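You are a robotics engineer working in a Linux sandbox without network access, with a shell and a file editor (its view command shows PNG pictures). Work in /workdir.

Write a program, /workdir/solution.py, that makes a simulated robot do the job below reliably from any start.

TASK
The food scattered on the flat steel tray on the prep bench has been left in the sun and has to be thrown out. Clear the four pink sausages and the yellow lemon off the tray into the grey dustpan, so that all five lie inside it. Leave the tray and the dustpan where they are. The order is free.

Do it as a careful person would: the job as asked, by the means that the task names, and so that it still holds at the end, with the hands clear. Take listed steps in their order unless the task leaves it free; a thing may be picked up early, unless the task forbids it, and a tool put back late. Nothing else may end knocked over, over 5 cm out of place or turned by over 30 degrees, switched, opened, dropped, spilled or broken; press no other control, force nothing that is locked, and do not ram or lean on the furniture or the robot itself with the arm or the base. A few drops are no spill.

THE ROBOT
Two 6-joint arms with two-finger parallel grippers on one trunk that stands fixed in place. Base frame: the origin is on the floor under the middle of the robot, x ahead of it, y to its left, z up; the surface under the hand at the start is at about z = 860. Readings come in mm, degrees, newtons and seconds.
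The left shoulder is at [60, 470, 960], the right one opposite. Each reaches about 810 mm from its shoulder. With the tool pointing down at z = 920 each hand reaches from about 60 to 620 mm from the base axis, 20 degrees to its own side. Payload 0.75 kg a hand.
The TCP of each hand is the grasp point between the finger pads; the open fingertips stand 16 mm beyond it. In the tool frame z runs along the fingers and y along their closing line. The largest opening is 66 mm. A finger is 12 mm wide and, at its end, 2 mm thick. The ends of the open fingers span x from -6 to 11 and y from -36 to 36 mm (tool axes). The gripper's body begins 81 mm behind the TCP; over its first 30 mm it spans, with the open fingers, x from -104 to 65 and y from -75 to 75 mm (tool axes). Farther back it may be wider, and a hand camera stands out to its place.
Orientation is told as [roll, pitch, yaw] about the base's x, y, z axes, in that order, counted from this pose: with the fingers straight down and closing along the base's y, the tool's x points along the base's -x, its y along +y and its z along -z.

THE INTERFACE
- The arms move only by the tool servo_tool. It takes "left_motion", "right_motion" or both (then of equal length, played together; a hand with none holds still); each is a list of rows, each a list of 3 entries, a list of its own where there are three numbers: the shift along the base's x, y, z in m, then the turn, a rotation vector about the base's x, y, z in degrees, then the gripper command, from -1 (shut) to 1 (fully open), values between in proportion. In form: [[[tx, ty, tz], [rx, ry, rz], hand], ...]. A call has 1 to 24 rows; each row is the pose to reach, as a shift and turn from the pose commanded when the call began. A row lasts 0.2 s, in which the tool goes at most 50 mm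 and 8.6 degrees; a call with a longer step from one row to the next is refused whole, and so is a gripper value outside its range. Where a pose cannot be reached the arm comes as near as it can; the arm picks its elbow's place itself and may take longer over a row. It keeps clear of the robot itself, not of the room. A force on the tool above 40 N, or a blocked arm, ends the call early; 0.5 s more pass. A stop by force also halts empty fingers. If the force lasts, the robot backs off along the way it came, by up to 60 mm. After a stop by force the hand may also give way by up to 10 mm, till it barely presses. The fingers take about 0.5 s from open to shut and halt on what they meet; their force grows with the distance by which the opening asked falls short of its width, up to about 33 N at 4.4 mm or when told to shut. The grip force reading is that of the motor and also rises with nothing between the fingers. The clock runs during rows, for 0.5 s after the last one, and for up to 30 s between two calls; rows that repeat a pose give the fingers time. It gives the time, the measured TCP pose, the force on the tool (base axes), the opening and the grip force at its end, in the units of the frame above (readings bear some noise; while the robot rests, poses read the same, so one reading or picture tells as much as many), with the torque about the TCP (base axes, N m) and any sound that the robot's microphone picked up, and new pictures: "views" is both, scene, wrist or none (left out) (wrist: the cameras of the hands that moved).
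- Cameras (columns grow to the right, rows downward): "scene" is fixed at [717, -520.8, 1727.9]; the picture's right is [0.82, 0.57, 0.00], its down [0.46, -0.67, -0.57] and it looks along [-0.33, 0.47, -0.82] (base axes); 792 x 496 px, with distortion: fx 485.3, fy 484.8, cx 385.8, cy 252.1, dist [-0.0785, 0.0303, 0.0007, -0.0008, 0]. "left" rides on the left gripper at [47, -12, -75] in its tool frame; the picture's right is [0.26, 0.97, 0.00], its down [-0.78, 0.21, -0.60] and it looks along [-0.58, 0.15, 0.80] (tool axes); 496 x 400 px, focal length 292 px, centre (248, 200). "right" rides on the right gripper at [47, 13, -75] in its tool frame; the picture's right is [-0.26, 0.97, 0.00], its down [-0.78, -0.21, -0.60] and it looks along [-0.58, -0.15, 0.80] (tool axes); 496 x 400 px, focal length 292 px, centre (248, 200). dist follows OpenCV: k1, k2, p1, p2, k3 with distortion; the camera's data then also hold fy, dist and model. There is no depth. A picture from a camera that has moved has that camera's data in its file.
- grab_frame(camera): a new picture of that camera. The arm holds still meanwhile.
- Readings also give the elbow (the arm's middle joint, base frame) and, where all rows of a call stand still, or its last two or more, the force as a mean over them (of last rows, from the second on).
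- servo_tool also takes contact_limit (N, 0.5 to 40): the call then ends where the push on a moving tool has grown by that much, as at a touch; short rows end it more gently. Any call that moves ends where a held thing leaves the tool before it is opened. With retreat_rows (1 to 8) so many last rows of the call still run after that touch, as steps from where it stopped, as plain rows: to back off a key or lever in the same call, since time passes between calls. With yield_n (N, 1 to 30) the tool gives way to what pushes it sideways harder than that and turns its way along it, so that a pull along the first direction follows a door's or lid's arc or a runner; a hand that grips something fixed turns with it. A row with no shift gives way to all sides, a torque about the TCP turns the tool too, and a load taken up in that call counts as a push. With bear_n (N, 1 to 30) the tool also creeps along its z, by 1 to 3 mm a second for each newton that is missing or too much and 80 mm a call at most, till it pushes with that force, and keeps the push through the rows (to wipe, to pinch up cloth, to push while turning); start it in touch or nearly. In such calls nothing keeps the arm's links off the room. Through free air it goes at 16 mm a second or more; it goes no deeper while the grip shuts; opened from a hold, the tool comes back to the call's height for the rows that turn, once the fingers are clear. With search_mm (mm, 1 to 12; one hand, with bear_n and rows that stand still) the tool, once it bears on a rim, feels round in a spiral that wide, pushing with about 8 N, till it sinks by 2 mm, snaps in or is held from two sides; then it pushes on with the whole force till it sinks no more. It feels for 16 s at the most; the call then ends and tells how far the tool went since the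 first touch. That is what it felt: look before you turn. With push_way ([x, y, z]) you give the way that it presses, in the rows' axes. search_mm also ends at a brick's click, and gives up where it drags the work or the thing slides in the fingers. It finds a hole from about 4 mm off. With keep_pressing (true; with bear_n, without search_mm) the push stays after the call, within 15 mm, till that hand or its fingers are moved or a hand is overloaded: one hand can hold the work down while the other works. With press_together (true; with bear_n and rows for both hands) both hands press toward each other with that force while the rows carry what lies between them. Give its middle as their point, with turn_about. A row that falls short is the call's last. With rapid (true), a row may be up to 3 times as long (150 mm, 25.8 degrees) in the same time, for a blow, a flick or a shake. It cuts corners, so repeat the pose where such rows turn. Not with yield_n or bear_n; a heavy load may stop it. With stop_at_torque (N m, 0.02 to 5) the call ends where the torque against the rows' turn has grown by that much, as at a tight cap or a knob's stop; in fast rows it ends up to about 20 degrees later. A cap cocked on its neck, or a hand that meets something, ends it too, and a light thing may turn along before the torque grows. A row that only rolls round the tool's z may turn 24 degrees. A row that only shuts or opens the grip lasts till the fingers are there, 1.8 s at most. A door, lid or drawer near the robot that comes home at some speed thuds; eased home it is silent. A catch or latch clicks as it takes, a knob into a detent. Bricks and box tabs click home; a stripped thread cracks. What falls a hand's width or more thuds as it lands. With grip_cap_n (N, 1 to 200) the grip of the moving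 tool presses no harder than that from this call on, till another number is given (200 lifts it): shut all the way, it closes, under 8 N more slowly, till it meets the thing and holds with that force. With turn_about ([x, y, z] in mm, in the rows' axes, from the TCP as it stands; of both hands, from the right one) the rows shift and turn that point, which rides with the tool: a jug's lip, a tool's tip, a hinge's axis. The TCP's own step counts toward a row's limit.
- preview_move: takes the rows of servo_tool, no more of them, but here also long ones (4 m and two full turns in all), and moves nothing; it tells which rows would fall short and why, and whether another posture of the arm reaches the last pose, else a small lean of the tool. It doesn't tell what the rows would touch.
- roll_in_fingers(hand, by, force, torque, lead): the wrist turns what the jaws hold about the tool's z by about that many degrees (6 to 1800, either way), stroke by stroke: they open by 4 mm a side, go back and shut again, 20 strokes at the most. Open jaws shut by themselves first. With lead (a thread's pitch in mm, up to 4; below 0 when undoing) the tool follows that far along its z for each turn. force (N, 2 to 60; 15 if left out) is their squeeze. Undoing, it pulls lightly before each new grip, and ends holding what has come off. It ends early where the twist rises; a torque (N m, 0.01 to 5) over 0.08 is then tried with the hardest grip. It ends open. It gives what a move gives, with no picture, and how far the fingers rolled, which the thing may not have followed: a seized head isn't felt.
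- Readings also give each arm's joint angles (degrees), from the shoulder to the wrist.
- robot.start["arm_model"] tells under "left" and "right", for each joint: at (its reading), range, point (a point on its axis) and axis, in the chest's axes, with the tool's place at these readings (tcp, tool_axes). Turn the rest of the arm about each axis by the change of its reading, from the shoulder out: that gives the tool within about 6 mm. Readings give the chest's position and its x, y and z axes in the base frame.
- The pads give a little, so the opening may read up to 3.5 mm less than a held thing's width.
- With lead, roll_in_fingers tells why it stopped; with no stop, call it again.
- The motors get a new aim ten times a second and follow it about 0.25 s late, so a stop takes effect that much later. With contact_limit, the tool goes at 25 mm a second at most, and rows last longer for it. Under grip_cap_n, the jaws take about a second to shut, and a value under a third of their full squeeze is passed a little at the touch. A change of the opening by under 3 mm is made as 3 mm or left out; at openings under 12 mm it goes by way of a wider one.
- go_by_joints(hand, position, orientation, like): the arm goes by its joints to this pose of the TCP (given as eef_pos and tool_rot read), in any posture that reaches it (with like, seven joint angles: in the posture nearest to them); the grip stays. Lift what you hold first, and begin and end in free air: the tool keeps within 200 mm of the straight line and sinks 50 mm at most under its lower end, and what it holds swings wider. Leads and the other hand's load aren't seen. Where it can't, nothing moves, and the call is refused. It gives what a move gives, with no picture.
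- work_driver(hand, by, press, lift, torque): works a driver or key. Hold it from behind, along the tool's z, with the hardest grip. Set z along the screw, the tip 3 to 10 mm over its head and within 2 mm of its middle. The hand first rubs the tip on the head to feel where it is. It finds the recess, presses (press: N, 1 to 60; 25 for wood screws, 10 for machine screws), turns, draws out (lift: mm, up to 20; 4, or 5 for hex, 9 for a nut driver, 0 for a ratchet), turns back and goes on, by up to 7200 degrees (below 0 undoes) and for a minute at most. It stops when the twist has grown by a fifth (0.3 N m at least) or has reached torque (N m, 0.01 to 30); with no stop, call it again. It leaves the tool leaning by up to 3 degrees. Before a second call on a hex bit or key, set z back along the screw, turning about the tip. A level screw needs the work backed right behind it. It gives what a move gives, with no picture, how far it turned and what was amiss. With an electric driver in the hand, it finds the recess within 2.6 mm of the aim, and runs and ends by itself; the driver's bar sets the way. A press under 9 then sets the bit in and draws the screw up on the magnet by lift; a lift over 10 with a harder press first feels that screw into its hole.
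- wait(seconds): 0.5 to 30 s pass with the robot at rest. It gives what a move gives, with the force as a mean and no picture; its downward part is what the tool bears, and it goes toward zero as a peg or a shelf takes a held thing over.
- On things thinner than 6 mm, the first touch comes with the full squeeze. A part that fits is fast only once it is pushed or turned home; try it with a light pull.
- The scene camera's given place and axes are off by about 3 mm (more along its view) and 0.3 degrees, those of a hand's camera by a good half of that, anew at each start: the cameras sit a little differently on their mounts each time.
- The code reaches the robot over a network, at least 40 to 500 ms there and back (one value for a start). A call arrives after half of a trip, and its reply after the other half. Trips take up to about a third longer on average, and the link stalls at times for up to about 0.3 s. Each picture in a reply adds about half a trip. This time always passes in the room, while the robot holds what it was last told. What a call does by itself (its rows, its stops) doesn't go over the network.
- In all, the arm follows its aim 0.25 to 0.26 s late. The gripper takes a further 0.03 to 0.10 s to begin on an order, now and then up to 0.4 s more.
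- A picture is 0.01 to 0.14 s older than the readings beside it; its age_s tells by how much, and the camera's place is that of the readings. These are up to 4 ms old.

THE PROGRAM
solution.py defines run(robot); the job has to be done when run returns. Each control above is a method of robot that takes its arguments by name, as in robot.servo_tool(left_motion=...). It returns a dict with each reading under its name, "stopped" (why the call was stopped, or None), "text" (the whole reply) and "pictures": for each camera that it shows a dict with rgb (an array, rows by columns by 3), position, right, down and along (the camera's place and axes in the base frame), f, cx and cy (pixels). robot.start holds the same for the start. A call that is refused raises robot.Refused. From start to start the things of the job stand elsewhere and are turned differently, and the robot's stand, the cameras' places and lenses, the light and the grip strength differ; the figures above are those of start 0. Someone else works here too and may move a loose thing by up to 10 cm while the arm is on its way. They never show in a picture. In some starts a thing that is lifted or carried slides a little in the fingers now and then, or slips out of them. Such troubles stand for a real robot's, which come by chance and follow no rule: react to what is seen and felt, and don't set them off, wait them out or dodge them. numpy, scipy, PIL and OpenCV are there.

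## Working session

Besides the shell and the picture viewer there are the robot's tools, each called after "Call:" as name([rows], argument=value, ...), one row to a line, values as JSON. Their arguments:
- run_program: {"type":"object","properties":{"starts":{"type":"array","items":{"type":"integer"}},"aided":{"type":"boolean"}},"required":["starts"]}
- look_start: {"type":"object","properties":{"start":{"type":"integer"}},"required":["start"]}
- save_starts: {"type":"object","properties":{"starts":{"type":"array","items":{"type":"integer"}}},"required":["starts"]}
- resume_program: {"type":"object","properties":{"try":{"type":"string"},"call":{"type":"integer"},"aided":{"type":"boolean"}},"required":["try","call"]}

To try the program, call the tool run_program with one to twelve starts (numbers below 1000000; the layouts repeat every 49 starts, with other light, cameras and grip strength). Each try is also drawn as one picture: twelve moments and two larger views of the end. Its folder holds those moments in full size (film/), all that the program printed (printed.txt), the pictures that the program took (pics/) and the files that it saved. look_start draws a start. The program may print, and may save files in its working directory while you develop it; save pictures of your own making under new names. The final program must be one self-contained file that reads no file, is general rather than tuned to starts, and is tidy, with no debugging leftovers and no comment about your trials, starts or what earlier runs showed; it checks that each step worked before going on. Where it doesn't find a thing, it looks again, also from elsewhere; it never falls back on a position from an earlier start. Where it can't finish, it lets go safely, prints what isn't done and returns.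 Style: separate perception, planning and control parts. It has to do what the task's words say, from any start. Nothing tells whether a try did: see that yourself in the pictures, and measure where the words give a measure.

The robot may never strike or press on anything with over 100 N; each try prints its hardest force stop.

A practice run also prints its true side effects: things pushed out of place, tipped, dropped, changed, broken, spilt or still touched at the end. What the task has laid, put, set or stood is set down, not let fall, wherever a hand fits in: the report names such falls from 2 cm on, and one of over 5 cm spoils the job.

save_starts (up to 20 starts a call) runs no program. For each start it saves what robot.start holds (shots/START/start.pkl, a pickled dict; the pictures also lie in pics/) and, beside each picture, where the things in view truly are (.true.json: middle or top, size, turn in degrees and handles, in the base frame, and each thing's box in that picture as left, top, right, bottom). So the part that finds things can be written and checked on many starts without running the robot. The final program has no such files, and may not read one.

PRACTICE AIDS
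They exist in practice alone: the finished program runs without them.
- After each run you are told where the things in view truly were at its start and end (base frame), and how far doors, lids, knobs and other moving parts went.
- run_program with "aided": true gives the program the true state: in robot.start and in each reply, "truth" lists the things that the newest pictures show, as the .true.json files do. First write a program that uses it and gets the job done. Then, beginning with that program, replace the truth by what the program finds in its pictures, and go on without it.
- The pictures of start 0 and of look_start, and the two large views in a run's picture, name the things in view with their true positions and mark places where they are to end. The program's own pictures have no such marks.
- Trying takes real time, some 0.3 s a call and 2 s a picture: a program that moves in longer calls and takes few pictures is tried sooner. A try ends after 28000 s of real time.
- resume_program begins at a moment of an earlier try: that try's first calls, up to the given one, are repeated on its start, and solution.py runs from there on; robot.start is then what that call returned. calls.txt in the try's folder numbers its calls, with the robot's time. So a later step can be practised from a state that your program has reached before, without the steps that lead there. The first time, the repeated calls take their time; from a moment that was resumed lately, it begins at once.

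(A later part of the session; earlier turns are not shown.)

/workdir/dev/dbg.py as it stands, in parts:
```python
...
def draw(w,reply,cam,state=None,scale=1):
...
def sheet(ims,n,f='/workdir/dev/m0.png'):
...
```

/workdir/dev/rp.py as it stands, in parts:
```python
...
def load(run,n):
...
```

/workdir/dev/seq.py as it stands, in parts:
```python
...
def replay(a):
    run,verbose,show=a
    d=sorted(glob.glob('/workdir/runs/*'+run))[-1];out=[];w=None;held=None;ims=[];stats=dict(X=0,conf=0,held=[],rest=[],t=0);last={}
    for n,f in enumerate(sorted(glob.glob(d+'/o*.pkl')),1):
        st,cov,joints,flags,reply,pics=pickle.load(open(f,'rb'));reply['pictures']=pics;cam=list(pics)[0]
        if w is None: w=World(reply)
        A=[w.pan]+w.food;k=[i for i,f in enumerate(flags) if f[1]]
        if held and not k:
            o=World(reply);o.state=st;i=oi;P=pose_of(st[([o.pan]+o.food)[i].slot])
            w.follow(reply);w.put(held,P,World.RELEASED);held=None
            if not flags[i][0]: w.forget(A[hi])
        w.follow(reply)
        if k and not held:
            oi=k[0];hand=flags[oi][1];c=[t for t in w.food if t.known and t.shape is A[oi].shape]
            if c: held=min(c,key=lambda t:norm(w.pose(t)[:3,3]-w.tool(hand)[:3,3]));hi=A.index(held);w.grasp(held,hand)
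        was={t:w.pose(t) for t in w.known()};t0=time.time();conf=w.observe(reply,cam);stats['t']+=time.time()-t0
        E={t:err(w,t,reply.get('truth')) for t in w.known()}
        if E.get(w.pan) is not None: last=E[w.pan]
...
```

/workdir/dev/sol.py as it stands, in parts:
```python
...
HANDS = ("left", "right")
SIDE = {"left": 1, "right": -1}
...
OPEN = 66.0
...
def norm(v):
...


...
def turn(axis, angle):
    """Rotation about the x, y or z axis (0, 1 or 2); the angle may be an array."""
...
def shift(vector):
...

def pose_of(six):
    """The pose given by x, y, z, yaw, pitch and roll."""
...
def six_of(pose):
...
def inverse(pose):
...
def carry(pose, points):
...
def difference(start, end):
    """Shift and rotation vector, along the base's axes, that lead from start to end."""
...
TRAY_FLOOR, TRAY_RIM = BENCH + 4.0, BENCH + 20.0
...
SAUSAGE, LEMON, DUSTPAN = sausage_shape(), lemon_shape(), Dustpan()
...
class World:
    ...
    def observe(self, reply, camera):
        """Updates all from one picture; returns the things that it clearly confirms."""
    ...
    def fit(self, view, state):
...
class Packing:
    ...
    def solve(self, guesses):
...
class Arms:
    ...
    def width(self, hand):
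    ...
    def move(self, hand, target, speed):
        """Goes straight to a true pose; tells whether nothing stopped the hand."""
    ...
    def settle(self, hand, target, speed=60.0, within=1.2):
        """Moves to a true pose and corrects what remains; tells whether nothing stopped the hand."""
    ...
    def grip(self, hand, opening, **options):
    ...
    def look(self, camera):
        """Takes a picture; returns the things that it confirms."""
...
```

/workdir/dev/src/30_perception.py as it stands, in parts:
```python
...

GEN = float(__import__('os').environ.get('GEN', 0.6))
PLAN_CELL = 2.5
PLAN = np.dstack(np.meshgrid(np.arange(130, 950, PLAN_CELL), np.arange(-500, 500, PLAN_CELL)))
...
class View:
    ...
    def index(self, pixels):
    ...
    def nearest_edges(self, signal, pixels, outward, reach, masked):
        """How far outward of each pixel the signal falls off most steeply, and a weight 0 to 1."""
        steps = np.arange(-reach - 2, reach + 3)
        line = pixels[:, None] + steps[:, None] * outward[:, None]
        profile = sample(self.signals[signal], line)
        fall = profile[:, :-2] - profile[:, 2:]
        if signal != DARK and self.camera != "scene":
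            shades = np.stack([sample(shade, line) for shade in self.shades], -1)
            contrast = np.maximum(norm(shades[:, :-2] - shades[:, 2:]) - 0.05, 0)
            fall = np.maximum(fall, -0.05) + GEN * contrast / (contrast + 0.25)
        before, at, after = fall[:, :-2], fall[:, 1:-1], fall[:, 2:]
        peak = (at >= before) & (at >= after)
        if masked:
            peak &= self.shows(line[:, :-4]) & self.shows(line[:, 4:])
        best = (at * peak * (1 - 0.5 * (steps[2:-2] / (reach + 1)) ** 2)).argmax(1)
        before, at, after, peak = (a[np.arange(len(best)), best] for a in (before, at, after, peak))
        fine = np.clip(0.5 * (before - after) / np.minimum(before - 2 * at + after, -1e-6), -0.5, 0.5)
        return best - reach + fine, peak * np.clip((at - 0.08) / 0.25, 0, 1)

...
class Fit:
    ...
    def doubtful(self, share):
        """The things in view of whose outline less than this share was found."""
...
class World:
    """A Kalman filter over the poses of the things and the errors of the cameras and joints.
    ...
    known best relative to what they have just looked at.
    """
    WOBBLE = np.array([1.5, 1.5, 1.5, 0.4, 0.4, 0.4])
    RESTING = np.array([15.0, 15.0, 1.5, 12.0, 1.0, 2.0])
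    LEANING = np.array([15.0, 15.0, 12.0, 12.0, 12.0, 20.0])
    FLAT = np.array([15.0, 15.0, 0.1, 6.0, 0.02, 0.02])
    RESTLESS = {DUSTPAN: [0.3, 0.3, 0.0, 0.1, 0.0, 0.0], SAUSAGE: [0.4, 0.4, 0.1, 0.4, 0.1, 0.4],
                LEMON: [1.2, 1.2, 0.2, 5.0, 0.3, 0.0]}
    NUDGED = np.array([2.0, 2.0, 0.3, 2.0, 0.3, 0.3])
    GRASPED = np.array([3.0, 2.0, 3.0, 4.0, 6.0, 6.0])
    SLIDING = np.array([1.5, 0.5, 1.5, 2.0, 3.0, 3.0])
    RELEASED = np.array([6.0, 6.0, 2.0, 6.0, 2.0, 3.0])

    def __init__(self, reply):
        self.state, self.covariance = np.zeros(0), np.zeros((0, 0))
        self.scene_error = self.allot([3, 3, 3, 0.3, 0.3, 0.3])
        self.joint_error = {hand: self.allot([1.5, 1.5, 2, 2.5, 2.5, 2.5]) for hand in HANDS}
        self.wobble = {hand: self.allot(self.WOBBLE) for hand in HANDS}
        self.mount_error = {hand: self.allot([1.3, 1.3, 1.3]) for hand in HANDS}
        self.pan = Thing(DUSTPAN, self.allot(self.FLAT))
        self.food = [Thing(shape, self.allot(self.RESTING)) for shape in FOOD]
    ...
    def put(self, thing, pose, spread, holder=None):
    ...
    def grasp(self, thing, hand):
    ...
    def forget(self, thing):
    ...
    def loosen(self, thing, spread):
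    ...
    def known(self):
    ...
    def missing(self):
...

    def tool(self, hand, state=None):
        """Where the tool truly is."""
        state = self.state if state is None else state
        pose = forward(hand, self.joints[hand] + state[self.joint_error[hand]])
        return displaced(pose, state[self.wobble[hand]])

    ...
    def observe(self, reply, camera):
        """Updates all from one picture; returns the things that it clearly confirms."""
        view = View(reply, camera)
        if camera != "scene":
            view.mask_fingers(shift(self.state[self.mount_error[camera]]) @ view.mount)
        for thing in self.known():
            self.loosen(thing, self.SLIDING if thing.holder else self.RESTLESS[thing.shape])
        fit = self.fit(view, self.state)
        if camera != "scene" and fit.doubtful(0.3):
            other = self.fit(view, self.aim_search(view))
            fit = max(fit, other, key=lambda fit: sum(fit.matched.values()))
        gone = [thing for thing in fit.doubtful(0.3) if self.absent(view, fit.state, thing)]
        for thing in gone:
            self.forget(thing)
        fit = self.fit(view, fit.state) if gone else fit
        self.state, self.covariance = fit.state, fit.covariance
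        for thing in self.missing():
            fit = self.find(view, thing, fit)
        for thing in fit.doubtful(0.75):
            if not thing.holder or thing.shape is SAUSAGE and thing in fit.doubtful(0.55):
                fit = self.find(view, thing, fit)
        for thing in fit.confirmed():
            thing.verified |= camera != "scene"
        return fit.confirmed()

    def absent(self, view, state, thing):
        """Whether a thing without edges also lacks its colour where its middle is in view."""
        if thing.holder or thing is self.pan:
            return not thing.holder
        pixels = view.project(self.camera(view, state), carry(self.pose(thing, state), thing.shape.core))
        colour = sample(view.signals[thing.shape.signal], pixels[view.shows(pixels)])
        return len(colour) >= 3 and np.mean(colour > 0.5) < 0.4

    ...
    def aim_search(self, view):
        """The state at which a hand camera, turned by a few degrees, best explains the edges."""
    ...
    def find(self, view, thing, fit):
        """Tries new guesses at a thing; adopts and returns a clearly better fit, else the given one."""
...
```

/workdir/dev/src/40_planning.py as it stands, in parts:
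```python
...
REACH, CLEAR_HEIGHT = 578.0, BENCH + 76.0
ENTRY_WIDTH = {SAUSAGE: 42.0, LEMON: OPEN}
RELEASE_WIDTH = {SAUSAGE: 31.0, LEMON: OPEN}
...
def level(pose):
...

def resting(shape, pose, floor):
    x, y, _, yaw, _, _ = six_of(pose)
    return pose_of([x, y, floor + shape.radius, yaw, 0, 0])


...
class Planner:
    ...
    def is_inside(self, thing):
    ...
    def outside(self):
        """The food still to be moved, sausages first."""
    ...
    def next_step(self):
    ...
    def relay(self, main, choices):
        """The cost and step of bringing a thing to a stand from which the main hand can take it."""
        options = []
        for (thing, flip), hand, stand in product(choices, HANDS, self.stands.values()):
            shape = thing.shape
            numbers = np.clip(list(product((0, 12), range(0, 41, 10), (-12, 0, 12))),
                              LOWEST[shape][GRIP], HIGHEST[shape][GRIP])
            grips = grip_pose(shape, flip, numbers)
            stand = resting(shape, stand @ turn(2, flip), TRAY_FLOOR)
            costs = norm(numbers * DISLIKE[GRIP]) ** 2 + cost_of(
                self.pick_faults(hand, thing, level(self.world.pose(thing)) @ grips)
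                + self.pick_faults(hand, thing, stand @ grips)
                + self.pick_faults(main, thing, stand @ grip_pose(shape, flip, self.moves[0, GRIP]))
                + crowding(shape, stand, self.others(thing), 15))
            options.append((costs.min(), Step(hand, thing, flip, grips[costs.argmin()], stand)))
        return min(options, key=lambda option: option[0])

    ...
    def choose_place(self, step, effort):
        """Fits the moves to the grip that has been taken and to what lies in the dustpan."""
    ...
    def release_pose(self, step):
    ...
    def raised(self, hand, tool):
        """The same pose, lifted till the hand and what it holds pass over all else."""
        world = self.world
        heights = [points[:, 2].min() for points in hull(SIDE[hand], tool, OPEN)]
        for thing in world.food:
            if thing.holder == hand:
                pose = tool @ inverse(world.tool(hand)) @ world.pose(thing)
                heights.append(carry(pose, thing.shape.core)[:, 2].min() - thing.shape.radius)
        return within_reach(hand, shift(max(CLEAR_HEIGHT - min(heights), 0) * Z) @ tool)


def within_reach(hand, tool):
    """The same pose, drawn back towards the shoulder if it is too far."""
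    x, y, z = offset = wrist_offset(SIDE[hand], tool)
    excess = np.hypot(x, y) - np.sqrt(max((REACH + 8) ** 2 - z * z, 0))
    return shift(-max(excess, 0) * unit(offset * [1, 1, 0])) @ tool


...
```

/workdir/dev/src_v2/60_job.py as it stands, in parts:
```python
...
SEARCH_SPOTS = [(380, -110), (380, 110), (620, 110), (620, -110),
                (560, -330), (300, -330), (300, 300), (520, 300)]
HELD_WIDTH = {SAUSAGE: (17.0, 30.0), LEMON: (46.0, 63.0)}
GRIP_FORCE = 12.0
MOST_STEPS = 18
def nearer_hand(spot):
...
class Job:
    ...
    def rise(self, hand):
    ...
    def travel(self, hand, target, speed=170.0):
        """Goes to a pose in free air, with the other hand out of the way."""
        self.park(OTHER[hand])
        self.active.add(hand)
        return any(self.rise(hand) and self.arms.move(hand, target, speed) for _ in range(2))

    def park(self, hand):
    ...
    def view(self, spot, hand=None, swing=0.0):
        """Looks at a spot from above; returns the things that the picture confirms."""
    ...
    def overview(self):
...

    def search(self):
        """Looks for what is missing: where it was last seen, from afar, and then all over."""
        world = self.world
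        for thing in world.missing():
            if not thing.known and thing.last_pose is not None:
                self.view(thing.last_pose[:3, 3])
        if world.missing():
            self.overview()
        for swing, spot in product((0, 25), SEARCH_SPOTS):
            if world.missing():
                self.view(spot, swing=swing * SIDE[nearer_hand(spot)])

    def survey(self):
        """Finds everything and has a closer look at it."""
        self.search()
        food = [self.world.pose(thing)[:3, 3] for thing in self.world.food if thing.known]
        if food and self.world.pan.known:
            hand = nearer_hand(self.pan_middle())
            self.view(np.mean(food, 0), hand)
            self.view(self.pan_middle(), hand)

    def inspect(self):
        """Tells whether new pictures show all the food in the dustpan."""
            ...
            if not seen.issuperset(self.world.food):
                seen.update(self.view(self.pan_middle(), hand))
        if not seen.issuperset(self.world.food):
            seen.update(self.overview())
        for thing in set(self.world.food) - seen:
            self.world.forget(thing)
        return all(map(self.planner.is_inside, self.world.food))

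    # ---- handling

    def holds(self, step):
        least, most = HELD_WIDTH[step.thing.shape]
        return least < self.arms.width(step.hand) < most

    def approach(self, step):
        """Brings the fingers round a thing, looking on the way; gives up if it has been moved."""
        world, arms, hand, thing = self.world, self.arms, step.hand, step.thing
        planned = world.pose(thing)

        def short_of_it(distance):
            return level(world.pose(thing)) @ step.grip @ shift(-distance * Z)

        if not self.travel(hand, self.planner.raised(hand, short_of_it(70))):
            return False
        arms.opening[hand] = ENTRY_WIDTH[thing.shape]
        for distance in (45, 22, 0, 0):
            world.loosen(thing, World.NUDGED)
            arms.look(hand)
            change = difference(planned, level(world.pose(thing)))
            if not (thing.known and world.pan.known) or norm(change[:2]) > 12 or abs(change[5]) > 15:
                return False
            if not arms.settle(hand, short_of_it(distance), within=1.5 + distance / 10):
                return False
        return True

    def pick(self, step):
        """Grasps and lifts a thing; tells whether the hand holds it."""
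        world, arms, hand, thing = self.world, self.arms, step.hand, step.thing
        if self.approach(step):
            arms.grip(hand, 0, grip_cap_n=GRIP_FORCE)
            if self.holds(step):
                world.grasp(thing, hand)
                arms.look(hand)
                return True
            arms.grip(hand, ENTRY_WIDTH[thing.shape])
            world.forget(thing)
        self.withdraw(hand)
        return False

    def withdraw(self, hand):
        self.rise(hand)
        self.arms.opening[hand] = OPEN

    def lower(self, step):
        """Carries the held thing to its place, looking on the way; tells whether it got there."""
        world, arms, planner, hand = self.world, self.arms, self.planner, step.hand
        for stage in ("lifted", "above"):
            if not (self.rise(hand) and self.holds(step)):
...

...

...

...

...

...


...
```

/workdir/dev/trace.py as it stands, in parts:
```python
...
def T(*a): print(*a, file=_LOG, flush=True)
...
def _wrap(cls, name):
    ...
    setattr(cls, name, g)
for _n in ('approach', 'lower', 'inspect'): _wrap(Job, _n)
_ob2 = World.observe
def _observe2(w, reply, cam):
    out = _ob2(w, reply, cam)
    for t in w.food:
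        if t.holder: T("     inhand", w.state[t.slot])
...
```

View /workdir/dev/m0.png

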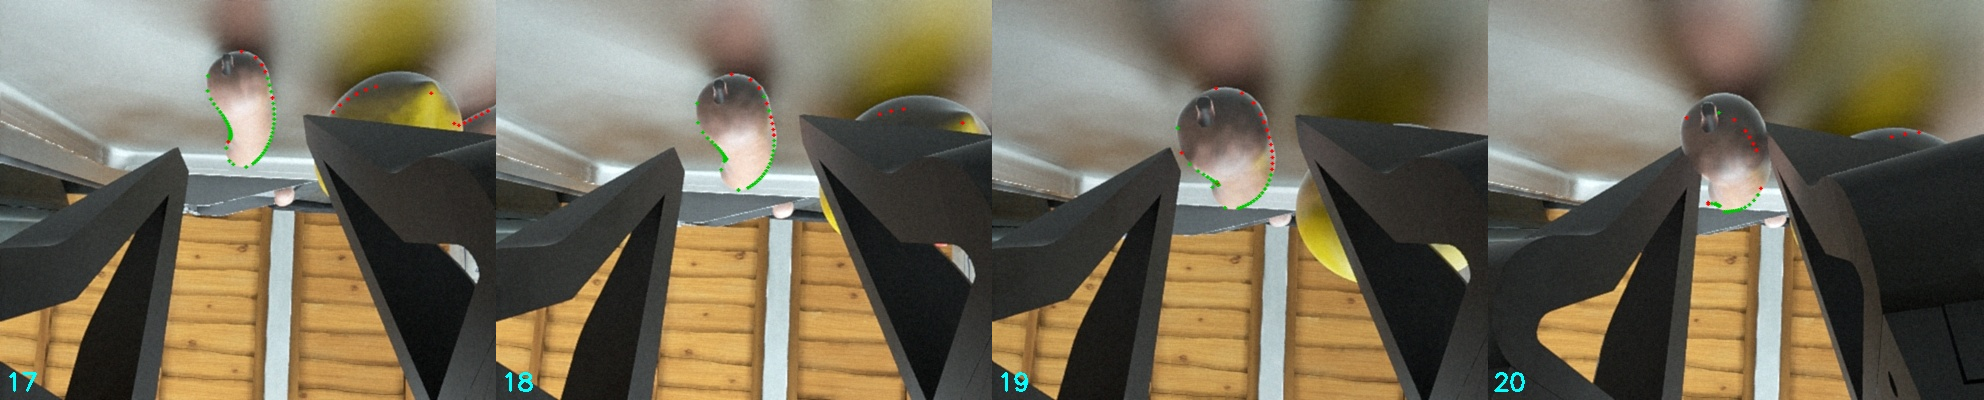

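```bash
cd /workdir/dev; python - <<'E'
p='src/60_job.py';s=open(p).read()
def rep(a,b):
    global s
    assert a in s,a
    s=s.replace(a,b)
rep('''        return any(self.rise(hand) and self.arms.move(hand, target, speed) for _ in range(2))
''','''        tries = 1 if self.world.held(hand) else 2
        return any(self.rise(hand) and self.arms.move(hand, target, speed) for _ in range(tries))
''')
a=s.index('    def search(self):');b=s.index('    def survey(')
s=s[:a]+'''    def verify(self):
        """Has a hand's camera confirm the food that only the scene camera has shown."""
        world = self.world
        for thing in world.food:
            if thing.known and not thing.verified:
                self.view(world.pose(thing)[:3, 3])
                if not thing.verified:
                    world.forget(thing)

    def search(self):
        """Looks for what is missing: where it was last seen, from afar, and then all over."""
        world = self.world
        self.verify()
        for thing in world.missing():
            if not thing.known and thing.last_pose is not None:
                self.view(thing.last_pose[:3, 3])
        if world.missing():
            self.overview()
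            self.verify()
        for swing, spot in product((0, 25), SEARCH_SPOTS):
            if world.missing():
                self.view(spot, swing=swing * SIDE[nearer_hand(spot)])

'''+s[b:]
a=s.index('    # ---- handling')
s=s[:a]+'''    # ---- handling

    def holds(self, thing):
        least, most = HELD_WIDTH[thing.shape]
        return least < self.arms.width(thing.holder) < most

    def approach(self, step):
        """Brings the fingers round a thing, looking on the way; gives up if it has been moved."""
        world, arms, hand, thing = self.world, self.arms, step.hand, step.thing
        planned, seen = world.pose(thing), False

        def short_of_it(distance):
            return level(world.pose(thing)) @ step.grip @ shift(-distance * Z)

        if not self.travel(hand, self.planner.raised(hand, short_of_it(70))):
            return False
        arms.opening[hand] = ENTRY_WIDTH[thing.shape]
        for distance in (45, 22, 0, 0):
            world.loosen(thing, World.NUDGED[thing.shape])
            seen |= thing in arms.look(hand)
            if distance < 45 and not seen:
                world.forget(thing)
            change = difference(planned, level(world.pose(thing)))
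            if not (thing.known and world.pan.known) or norm(change[:2]) > 12 or abs(change[5]) > 20:
                return False
            if not arms.settle(hand, short_of_it(distance), within=1.5 + distance / 10):
                return False
        return True

    def pick(self, step):
        """Grasps a thing; tells whether the hand holds it."""
        world, arms, hand, thing = self.world, self.arms, step.hand, step.thing
        if self.approach(step):
            arms.grip(hand, 0, grip_cap_n=GRIP_FORCE)
            world.grasp(thing, hand)
            if self.holds(thing):
                arms.look(hand)
                return True
            arms.grip(hand, ENTRY_WIDTH[thing.shape])
            world.forget(thing)
        self.withdraw(hand)
        return False

    def withdraw(self, hand):
        self.rise(hand)
        self.arms.opening[hand] = OPEN

    def lower(self, step):
        """Carries the held thing to its place, looking on the way; tells whether it got there."""
        world, arms, planner, hand = self.world, self.arms, self.planner, step.hand

        def place_is_known():
            arms.look(hand)
            return world.pan.known or step.stand is not None

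        for effort in (2, 0):
            if not (self.rise(hand) and self.holds(step.thing) and place_is_known()):
                return False
            if step.stand is None:
                planner.choose_place(step, effort)
            planned = planner.release_pose(step)
            if not self.travel(hand, planner.raised(hand, planned), 110):
                return False
        for height in (30, 8, 0):
            goal = planner.release_pose(step)
            if norm(difference(planned, goal)[:3]) > 10:
                return False
            target = within_reach(hand, shift(height * Z) @ goal) if height else goal
            if not (arms.settle(hand, target, within=1.5 + height / 15) and self.holds(step.thing)):
                return False
            if height and not place_is_known():
                return False
        return True

    def let_go(self, thing):
        """Opens the fingers, after lowering a thing that is still high, and takes the hand away."""
        world, arms, hand = self.world, self.arms, thing.holder
        held, height = self.holds(thing), underside(thing.shape, world.pose(thing)) - TRAY_FLOOR
        if held and height > 22:
            arms.move(hand, shift((5 - height) * Z) @ world.tool(hand), 40)
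        for other in world.known():
            world.loosen(other, World.NUDGED[other.shape])
        world.put(thing, resting(thing.shape, world.pose(thing)), World.RELEASED[thing.shape])
        if held:
            arms.grip(hand, RELEASE_WIDTH[thing.shape])
        else:
            world.forget(thing)
        self.withdraw(hand)

    def deliver(self, step):
        """Sets the held thing down at its place or, failing that, back where it came from."""
        world, hand, thing = self.world, step.hand, step.thing
        back = step._replace(stand=level(world.pose(thing)))
        for attempt in (step, step, step, step, back, back):
            if self.lower(attempt):
                break
            self.arms.grip(hand, 0)
            if not self.holds(thing):
                break
        spot = world.pose(thing)[:3, 3]
        self.let_go(thing)
        if thing not in self.view(spot, hand):
            world.forget(thing)

    # ---- the whole

    def work(self):
        """Tells whether all the food has been seen lying in the dustpan."""
        self.survey()
        for _ in range(MOST_STEPS):
            self.search()
            if not self.world.pan.known:
                return False
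            if self.planner.outside():
                step = self.planner.next_step()
                if self.pick(step):
                    self.deliver(step)
            elif self.world.missing():
                return False
            elif self.inspect():
                return True
        return False

    def finish(self):
        """Leaves the hands empty and clear of everything."""
        for hand in HANDS:
            for thing in self.world.held(hand):
                self.let_go(thing)
        for hand in HANDS:
            self.park(hand)

    def shortfall(self):
        if not self.world.pan.known:
            return "the dustpan wasn't found."
        left = [thing.shape.name + ("" if thing.known else " (not found)")
                for thing in self.world.food if not self.planner.is_inside(thing)]
        return "not seen in the dustpan: " + ", ".join(left) if left else "the last check wasn't made."


def run(robot):
    job, done = Job(robot), False
    for stage in (job.work, job.finish):
        try:
            done = stage() or done
        except robot.Refused as refusal:
            print("The robot refused a call:", refusal)
    print("The four sausages and the lemon lie in the dustpan." if done else "Not done: " + job.shortfall())
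'''
open(p,'w').write(s)

p='src/30_perception.py';s=open(p).read()
rep('''    NUDGED = np.array([2.0, 2.0, 0.3, 2.0, 0.3, 0.3])
''','''    NUDGED = {DUSTPAN: [2.0, 2.0, 0.0, 0.7, 0.0, 0.0], SAUSAGE: [2.0, 2.0, 0.3, 2.0, 0.3, 0.3],
              LEMON: [2.0, 2.0, 0.3, 2.0, 0.3, 0.0]}
''')
rep('''    RELEASED = np.array([6.0, 6.0, 2.0, 6.0, 2.0, 3.0])
''','''    RELEASED = {SAUSAGE: [6.0, 6.0, 2.0, 6.0, 2.0, 3.0], LEMON: [12.0, 12.0, 1.5, 12.0, 2.0, 1.0]}
''')
rep('''    def tool(self, hand, state=None):''','''    def held(self, hand):
        return [thing for thing in self.food if thing.holder == hand]

    def tool(self, hand, state=None):''')
rep('''GEN = float(__import__('os').environ.get('GEN', 0.6))\n''','');rep("GEN * contrast","0.6 * contrast")
open(p,'w').write(s)

p='src/40_planning.py';s=open(p).read()
rep('''def resting(shape, pose, floor):
    x, y, _, yaw, _, _ = six_of(pose)
    return pose_of([x, y, floor + shape.radius, yaw, 0, 0])
''','''def resting(shape, pose):
    x, y, _, yaw, _, _ = six_of(pose)
    return pose_of([x, y, TRAY_FLOOR + shape.radius, yaw, 0, 0])


def underside(shape, pose):
    return carry(pose, shape.core)[:, 2].min() - shape.radius
''')
rep("resting(shape, stand @ turn(2, flip), TRAY_FLOOR)","resting(shape, stand @ turn(2, flip))")
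rep('''        for thing in world.food:
            if thing.holder == hand:
                pose = tool @ inverse(world.tool(hand)) @ world.pose(thing)
                heights.append(carry(pose, thing.shape.core)[:, 2].min() - thing.shape.radius)
''','''        heights += [underside(thing.shape, tool @ inverse(world.tool(hand)) @ world.pose(thing))
                    for thing in world.held(hand)]
''')
rep("(REACH + 8)","(REACH + 6)")
open(p,'w').write(s)
s=open('seq.py').read();rep("World.RELEASED)","World.RELEASED[held.shape])");open('seq.py','w').write(s)
s=open('trace.py').read();rep("for _n in ('approach', 'lower', 'inspect'): _wrap(Job, _n)","for _n in ('approach', 'lower', 'inspect'): _wrap(Job, _n)\n_vw = Job.view\ndef _view(j, spot, *a, **k):\n    T('VIEW', np.array(spot), __import__('sys')._getframe(1).f_code.co_name); return _vw(j, spot, *a, **k)\nJob.view = _view");open('trace.py','w').write(s)
E
./build.sh trace.py; export OMP_NUM_THREADS=1; (python t1.py $(seq 0 14) > a.txt &  python t1.py $(seq 15 29) > b.txt; wait); cat a.txt b.txt | cut -c1-110
```

```text
0 2.4 d:-1,2,-0 l:-2,5,-177 s:-1,3,0 s:-1,4,0 s:-1,3,0 s:-1,4,1
     [5, 6] 2.8 d:-1,2,-0 l:-1,3,-177 s:-1,2,0 s:-1,3,0 s:-1,2,0 s:-1,3,1
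1 2.9 d:-4,-9,0 l:-4,-9,176 s:-3,-10,0 s:-3,-10,0 s:-4,-11,0 s:-3,-10,-0
     [5, 5] 3.3 d:-3,-7,0 l:-2,-8,-179 s:-1,-8,0 s:-2,-9,1 s:-3,-9,0 s:-2,-9,0
2 2.9 d:-6,5,0 l:-7,7,4 s:-4,5,1 s:-5,5,0 s:-4,5,0 s:-4,4,0
     [4, 6] 4.4 d:-8,5,0 l:-6,6,1 s:-7,5,1 s:-7,5,0 s:-7,5,0 s:-7,5,0
3 1.8 d:2,2,0 l:4,3,-1 s:---- s:---- s:---- s:----
     [6, 5] 5.9 d:1,2,0 l:2,2,1 s:2,2,-0 s:2,1,0 s:2,3,-0 s:2,2,0
4 2.2 d:-2,0,0 l:-6,2,5 s:-3,1,1 s:-2,1,1 s:-2,1,1 s:-4,1,1
     [6, 5] 3.9 d:-1,-0,0 l:-3,1,6 s:-2,-0,1 s:-1,0,0 s:-2,0,0 s:-2,-0,0
5 2.8 d:1,-0,-1 l:-1,1,172 s:1,0,-1 s:2,0,-1 s:0,0,-1 s:2,0,-1
     [6, 5] 4.3 d:2,-0,-1 l:2,2,-174 s:2,0,-1 s:3,0,-1 s:1,1,-1 s:3,0,-1
6 3.1 d:---- l:-1,-3,-3 s:1,-4,-1 s:3,-3,-1 s:2,-3,-1 s:----
     [4, 6] 6.8 d:1,-5,-0 l:1,-2,-1 s:0,-3,-1 s:1,-3,-1 s:2,-3,-1 s:0,-3,-0
7 2.4 d:-3,0,-1 l:-3,5,15 s:-4,2,-0 s:-5,2,0 s:-5,2,0 s:-4,2,1
     [5, 5] 6.3 d:-4,-1,-0 l:-5,1,0 s:-4,-0,-0 s:-5,0,0 s:-5,0,0 s:-5,0,0
8 5.2 d:-1,1,1 l:-4,-2,167 s:-1,-1,-1 s:-1,-3,-1 s:-2,-2,-1 s:-3,-2,-2
     [4, 5] 7.2 d:-2,2,0 l:-1,1,4 s:-2,0,-0 s:-2,-0,-0 s:-3,-0,-0 s:-3,-1,-1
9 2.3 d:1,2,-0 l:-0,4,-180 s:2,2,1 s:2,2,1 s:2,1,1 s:2,2,0
     [5, 5] 2.7 d:0,1,-0 l:0,1,-178 s:1,0,1 s:1,0,0 s:1,0,0 s:1,0,0
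10 2.2 d:5,5,-1 l:5,4,168 s:5,4,-3 s:6,4,-1 s:---- s:----
     [6, 5] 7.3 d:4,5,-1 l:5,5,174 s:5,6,-1 s:5,4,-0 s:4,4,0 s:4,5,-0
11 3.1 d:5,-5,1 l:9,-5,-3 s:5,-6,-0 s:5,-5,1 s:5,-6,-1 s:5,-6,-1
     [4, 5] 3.4 d:5,-4,1 l:7,-4,-4 s:5,-5,-0 s:4,-4,0 s:5,-5,-0 s:5,-5,-0
12 2.7 d:-1,1,0 l:-2,2,173 s:-0,1,-1 s:-0,1,-1 s:0,1,-1 s:0,2,-1
     [4, 5] 4.3 d:-3,2,0 l:-2,2,-177 s:-2,2,-1 s:-2,1,-0 s:-2,2,-1 s:-2,1,-1
13 3.3 d:0,-2,-0 l:-3,-3,168 s:-1,-3,-1 s:-0,-3,-1 s:-1,-4,-1 s:-0,-2,0
     [5, 5] 6.5 d:-1,-1,-0 l:-4,-1,170 s:-1,-1,-1 s:-2,-1,-1 s:-2,-1,-1 s:-3,-2,-0
14 1.9 d:3,-5,0 l:---- s:1,-5,1 s:2,-4,1 s:2,-5,1 s:1,-5,1
     [5, 4] 5.8 d:3,-6,1 l:2,-7,4 s:1,-7,0 s:1,-6,1 s:1,-7,0 s:2,-7,0
15 2.4 d:3,-0,-0 l:6,1,-0 s:4,-1,1 s:4,-0,1 s:4,-1,-0 s:4,-0,1
     [4, 4] 5.7 d:2,1,-0 l:3,2,0 s:2,0,1 s:2,0,0 s:2,1,-0 s:2,0,1
16 2.4 d:2,1,-1 l:---- s:1,4,-0 s:0,4,1 s:1,3,1 s:----
     [5, 5] 4.0 d:1,1,-0 l:0,3,176 s:1,2,-0 s:-0,3,0 s:-0,3,0 s:1,3,-0
17 2.7 d:-2,5,0 l:-6,6,4 s:-3,5,0 s:-3,5,0 s:-3,5,1 s:-3,5,1
     [6, 5] 3.1 d:-2,3,0 l:-4,3,4 s:-3,2,0 s:-2,1,0 s:-3,2,0 s:-2,1,0
18 2.7 d:-5,-6,-0 l:-8,-5,12 s:-6,-7,1 s:-6,-7,1 s:-6,-6,1 s:-6,-7,1
     [5, 5] 6.3 d:-3,-4,-0 l:-2,-4,0 s:-3,-5,0 s:-3,-5,0 s:-3,-5,0 s:-3,-5,0
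19 2.9 d:1,0,-1 l:-2,-1,-7 s:1,-1,-1 s:0,-2,-2 s:---- s:----
     [5, 4] 6.9 d:-6,2,-0 l:-0,2,-8 s:1,1,-1 s:1,2,-1 s:-0,1,0 s:-1,2,1
20 2.7 d:1,4,0 l:-0,3,-8 s:2,3,-1 s:3,3,-1 s:2,2,-0 s:----
     [5, 5] 4.0 d:-0,4,0 l:0,3,-3 s:1,2,-1 s:1,3,-1 s:1,2,-0 s:1,2,-0
21 3.6 d:4,6,0 l:-2,8,179 s:3,5,1 s:2,6,1 s:2,5,2 s:1,6,2
     [6, 5] 6.0 d:3,4,0 l:1,4,-180 s:2,4,1 s:2,4,1 s:2,3,1 s:2,4,0
22 2.3 d:0,2,1 l:---- s:-2,4,0 s:-2,3,2 s:-1,3,2 s:----
     [4, 5] 7.0 d:2,1,1 l:2,2,179 s:0,1,0 s:1,2,2 s:1,1,1 s:-0,1,0
23 3.0 d:9,-1,0 l:14,-2,165 s:11,-2,-1 s:11,-2,-1 s:11,-3,-1 s:10,-3,-1
     [5, 5] 4.6 d:4,-1,0 l:5,-2,-178 s:5,-1,-1 s:5,-2,-0 s:5,-2,-0 s:5,-2,-0
24 2.7 d:-4,-0,-1 l:-7,4,-175 s:-6,3,-0 s:-5,2,1 s:-5,3,2 s:-5,3,1
     [6, 5] 6.9 d:-4,-1,-1 l:-6,2,-176 s:-5,0,-0 s:-5,1,0 s:-5,2,1 s:-4,1,0
25 2.7 d:3,-2,-0 l:1,-0,3 s:3,-3,1 s:4,-3,0 s:3,-3,0 s:2,-2,1
     [5, 5] 6.1 d:-54,5,1 l:-0,-2,1 s:-1,-3,0 s:0,-3,0 s:0,-3,-0 s:-1,-2,1
26 2.0 d:-3,0,1 l:-6,2,-178 s:-4,0,0 s:-4,-0,1 s:-3,1,1 s:-3,-0,0
     [5, 5] 3.4 d:-3,-0,1 l:-3,-0,179 s:-4,-1,0 s:-4,-1,1 s:-4,-1,0 s:-3,-1,0
27 2.0 d:-1,-1,-0 l:3,1,11 s:0,-1,0 s:-0,-2,0 s:0,-1,1 s:-0,-2,0
     [5, 5] 3.5 d:-3,-2,-0 l:-1,-2,-2 s:-3,-3,0 s:-2,-3,1 s:-3,-3,-0 s:-2,-3,0
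28 3.1 d:2,1,0 l:0,0,172 s:2,-1,-0 s:2,-1,0 s:0,-0,-1 s:----
     [6, 5] 4.7 d:3,1,0 l:3,0,178 s:3,-0,-0 s:3,0,0 s:2,0,-0 s:3,0,0
29 2.7 d:1,5,1 l:-3,7,180 s:0,6,1 s:0,5,0 s:0,6,1 s:-0,7,2
     [5, 6] 3.0 d:-0,3,1 l:-3,4,-179 s:-2,3,0 s:-1,3,0 s:-2,3,1 s:-2,3,0
```

```bash
cd /workdir/dev; cat > t13.py <<'E'
from sol import *; from util import load; from dbg import *; import sys
np.set_printoptions(precision=1,suppress=True,linewidth=200)
_f=World.find
def f(w,v,t,fit):
    r=_f(w,v,t,fit)
    if t is w.pan: print('   find',v.camera,f'{fit.matched[t]:.0f}/{fit.seen[t]} -> {r.matched[t]:.0f}/{r.seen[t]}',(r.state-fit.state)[t.slot])
    return r
World.find=f;ims=[]
for i in map(int,sys.argv[1:]):
    s,T=load(i);w=World(s);w.observe(s,'scene');print(i)
    for h in HANDS: w.observe(s,h);ims.append(draw(w,s,h))
sheet(ims,4)
E
python t13.py 25 19 7 18
```

```text
   find scene 0/0 -> 181/191 [664.8  92.1 860.  -97.6  -0.   -0. ]
25
   find right 49/94 -> 69/85 [-54.8   6.7  -0.    1.1   0.    0. ]
   find scene 0/0 -> 130/149 [ 674.8 -105.4  860.    84.5   -0.     0. ]
19
   find left 45/79 -> 63/84 [-5.8  0.7  0.   0.9  0.   0. ]
   find scene 0/0 -> 141/181 [673.6  95.2 860.  -88.6  -0.   -0. ]
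7
   find left 70/94 -> 70/94 [0. 0. 0. 0. 0. 0.]
   find scene 0/0 -> 156/180 [636.   65.5 860.  -91.2  -0.   -0. ]
18
   find left 49/70 -> 49/70 [0. 0. 0. 0. 0. 0.]
```

View /workdir/dev/m0.png

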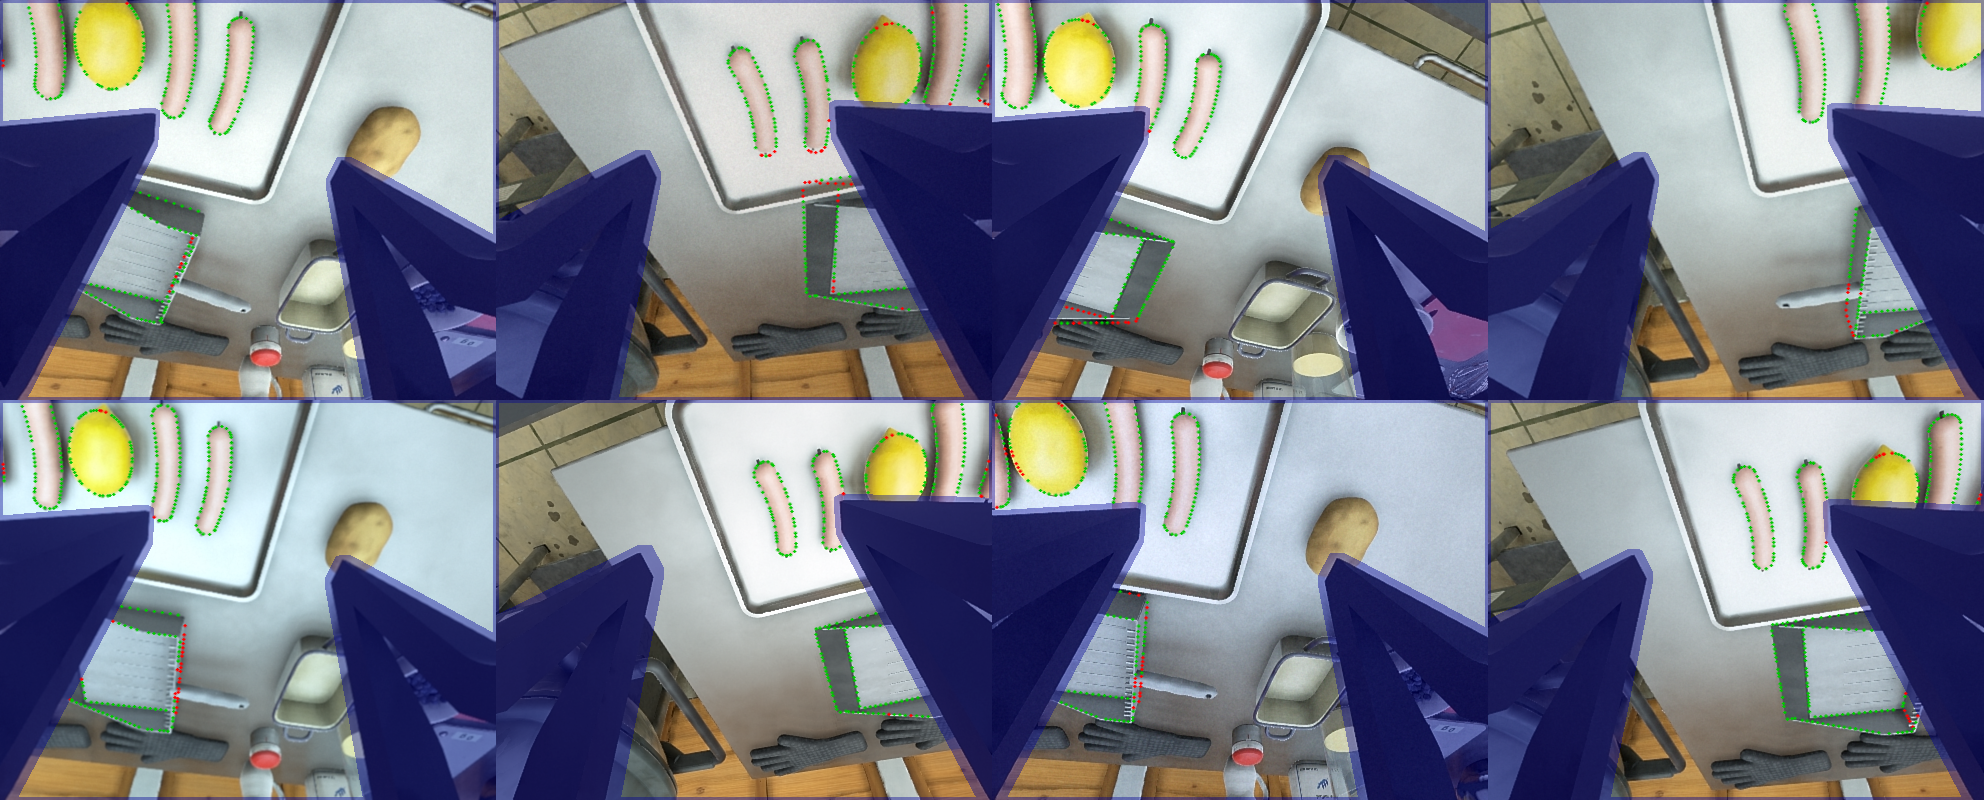

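```bash
cd /workdir/dev; python - <<'E'
p='src/30_perception.py';s=open(p).read()
def rep(a,b):
    global s
    assert a in s,a
    s=s.replace(a,b)
rep('''        if camera != "scene" and fit.doubtful(0.3):
            other = self.fit(view, self.aim_search(view))
            fit = max(fit, other, key=lambda fit: sum(fit.matched.values()))
''','''        if camera != "scene" and fit.doubtful(0.75):
            fit = max(fit, self.fit(view, self.aim_search(view)), key=self.merit)
''')
rep('''    def absent(self''','''    def merit(self, fit):
        change = fit.state - self.state
        return sum(fit.matched.values()) - change @ np.linalg.solve(self.covariance, change)

    def absent(self''')
rep('''        for thing in fit.doubtful(0.75):
            if not thing.holder or thing.shape is SAUSAGE and thing in fit.doubtful(0.55):
                fit = self.find(view, thing, fit)
''','''        for thing in fit.doubtful(0.75):
            if thing.holder and thing.shape is LEMON:
                continue
            if thing in fit.doubtful(0.55) or not (thing.holder or thing is self.pan):
                fit = self.find(view, thing, fit)
''')
open(p,'w').write(s)
E
./build.sh trace.py; export OMP_NUM_THREADS=1; (python t1.py $(seq 0 14) > a.txt &  python t1.py $(seq 15 29) > b.txt; wait); cat a.txt b.txt | grep '\[' | cut -c1-110;  python seq.py 012 014
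```

```text
     [5, 6] 2.0 d:-1,2,-0 l:-1,3,-177 s:-1,2,0 s:-1,3,0 s:-1,2,0 s:-1,3,1
     [5, 5] 2.8 d:-3,-7,0 l:-2,-8,-179 s:-1,-8,0 s:-2,-9,1 s:-3,-9,0 s:-2,-9,0
     [5, 6] 4.0 d:-6,5,0 l:-4,5,1 s:-5,4,0 s:-5,4,0 s:-4,4,0 s:-5,4,0
     [6, 5] 5.1 d:1,2,0 l:2,2,1 s:2,2,-0 s:2,1,0 s:2,3,-0 s:2,2,0
     [6, 5] 3.7 d:-1,-0,0 l:-3,1,6 s:-2,-0,1 s:-1,0,0 s:-2,0,0 s:-2,-0,0
     [6, 5] 3.9 d:2,-0,-1 l:2,2,-174 s:2,0,-1 s:3,0,-1 s:1,1,-1 s:3,0,-1
     [4, 6] 5.4 d:1,-5,-0 l:1,-2,-1 s:0,-3,-1 s:1,-3,-1 s:2,-3,-1 s:0,-3,-0
     [5, 5] 3.1 d:-1,-0,-0 l:-2,2,0 s:-2,0,-0 s:-2,1,0 s:-3,1,0 s:-2,1,0
     [4, 5] 5.4 d:-2,2,0 l:-1,1,4 s:-2,0,-0 s:-2,-0,-0 s:-3,-0,-0 s:-3,-1,-1
     [5, 5] 2.2 d:0,1,-0 l:0,1,-178 s:1,0,1 s:1,0,0 s:1,0,0 s:1,0,0
     [6, 5] 4.4 d:4,5,-1 l:5,5,174 s:5,6,-1 s:5,4,-0 s:4,4,0 s:4,5,-0
     [4, 5] 2.5 d:5,-4,1 l:7,-4,-4 s:5,-5,-0 s:4,-4,0 s:5,-5,-0 s:5,-5,-0
     [4, 5] 3.7 d:-3,2,0 l:-2,2,-177 s:-2,2,-1 s:-2,1,-0 s:-2,2,-1 s:-2,1,-1
     [5, 5] 4.9 d:-1,-1,-0 l:-4,-1,170 s:-1,-1,-1 s:-2,-1,-1 s:-2,-1,-1 s:-3,-2,-0
     [5, 4] 2.6 d:2,-5,1 l:1,-4,0 s:0,-6,0 s:0,-5,1 s:0,-5,1 s:1,-6,1
     [4, 4] 2.2 d:1,1,-0 l:3,2,0 s:2,1,1 s:2,1,1 s:2,1,-0 s:2,1,1
     [5, 5] 3.7 d:1,1,-0 l:0,3,176 s:1,2,-0 s:-0,3,0 s:-0,3,0 s:1,3,-0
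     [6, 5] 2.8 d:-2,3,0 l:-4,3,4 s:-3,2,0 s:-2,1,0 s:-3,2,0 s:-2,1,0
     [5, 5] 3.9 d:-3,-4,-0 l:-2,-4,0 s:-3,-5,0 s:-3,-5,0 s:-3,-5,0 s:-3,-5,0
     [5, 4] 4.2 d:3,1,-1 l:3,1,-8 s:4,0,-1 s:3,1,-1 s:4,0,-0 s:3,1,0
     [5, 5] 3.5 d:-0,4,0 l:0,3,-3 s:1,2,-1 s:1,3,-1 s:1,2,-0 s:1,2,-0
     [6, 5] 3.4 d:4,5,0 l:2,4,-180 s:3,4,1 s:3,4,1 s:3,3,1 s:3,4,0
     [4, 5] 4.0 d:2,1,1 l:2,2,179 s:0,1,0 s:1,2,2 s:1,1,1 s:-0,1,0
     [5, 5] 3.6 d:5,-1,0 l:6,-2,178 s:6,-2,-1 s:6,-2,-0 s:6,-2,-0 s:5,-2,-0
     [6, 5] 4.6 d:-4,-1,-1 l:-6,2,-176 s:-5,0,-0 s:-5,1,0 s:-5,2,1 s:-4,1,0
     [5, 5] 3.1 d:4,-2,-0 l:4,-1,3 s:5,-2,0 s:5,-2,0 s:5,-2,0 s:4,-2,0
     [5, 5] 3.0 d:-3,-0,1 l:-3,-0,179 s:-4,-1,0 s:-4,-1,1 s:-4,-1,0 s:-3,-1,0
     [5, 5] 3.0 d:-3,-2,-0 l:-1,-2,-2 s:-3,-3,0 s:-3,-3,1 s:-3,-3,-0 s:-3,-3,0
     [6, 5] 4.0 d:3,1,0 l:3,0,178 s:3,-0,-0 s:3,0,0 s:2,0,-0 s:3,0,0
     [5, 6] 2.8 d:-0,3,1 l:-3,4,-179 s:-2,3,0 s:-1,3,0 s:-2,3,1 s:-2,3,0
012_start0 lost 0 conf 183 cpu 19  | 22l +..+.+ 5h:8,-2,-3,1 | 24l ...+.+ 5h:12,-2,-0,-1 | 25l +..+.+ jump5 35 5:7,-0,-0,-1 | 26l .++.+. 1:7,4,1,-7 2:9,2,1,0 4:7,3,1,-0 | 27l .++.+. 1:7,3,0,-7 2:9,2,1,0 4:8,3,1,-0 | 28l .++.+. 1:7,3,0,-7 2:8,2,1,-0 4:8,3,1,-0 | 29l ....+. 4:7,2,1,-0 | 30l ..+.+. 2:8,2,1,-0 4h:9,1,2,-3 | 31l .++.+. 2:8,2,1,-1 4h:10,2,1,-1 | 32l +...++ 4h:9,0,1,-1 5:8,-1,-0,-1 | 33l +...++ 4h:8,-1,0,-1 5:8,-0,-0,-1 | 34l ....++ 4h:9,-2,1,-3 5:8,-0,-0,-1 | 52l .++... 2h:7,2,0,-2 | 66r ++++++ jump1 16 jump5 13
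012_start14 lost 0 conf 157 cpu 14  | 16r ++.++. jump4 59 | 45l +.+..+ 2h:-1,3,7,4 | 49l .+.... jump1 14
012_start7 lost 0 conf 161 cpu 18  | 1s ++++++ 1:1,4,-0,15 | 43r +.++.+ 5h:-6,-0,-10,5 | 44r +...++ 5h:-9,2,-15,9
012_start8 lost 0 conf 163 cpu 19 
014_start1 lost 0 conf 155 cpu 17 
014_start15 lost 0 conf 150 cpu 10  | 21r .+.+.+ 1:-5,3,-1,-15
014_start19 lost 0 conf 157 cpu 15  | 17l .++.+. jump4 62
014_start2 lost 1 conf 163 cpu 16  | 6r .++..X lost5
014_start22 lost 0 conf 153 cpu 15  | 56l ++++++ jump1 14
014_start3 lost 0 conf 166 cpu 18  | 34r +.+.++ 4:3,-6,1,-7 | 35r +.+.++ 4:3,-6,1,-7 | 57r ++++++ jump1 14
held 255 mean [ 0.8  0.2 -0.2 -1. ] std [2.4 1.5 1.8 2.5] p95 [5.  2.8 2.5 6.7]
rest 2675 mean [-0.2  0.3  0.6 -0.5] std [1.6 1.8 0.7 2.3] p95 [3.1 3.4 1.8 5.9]
```

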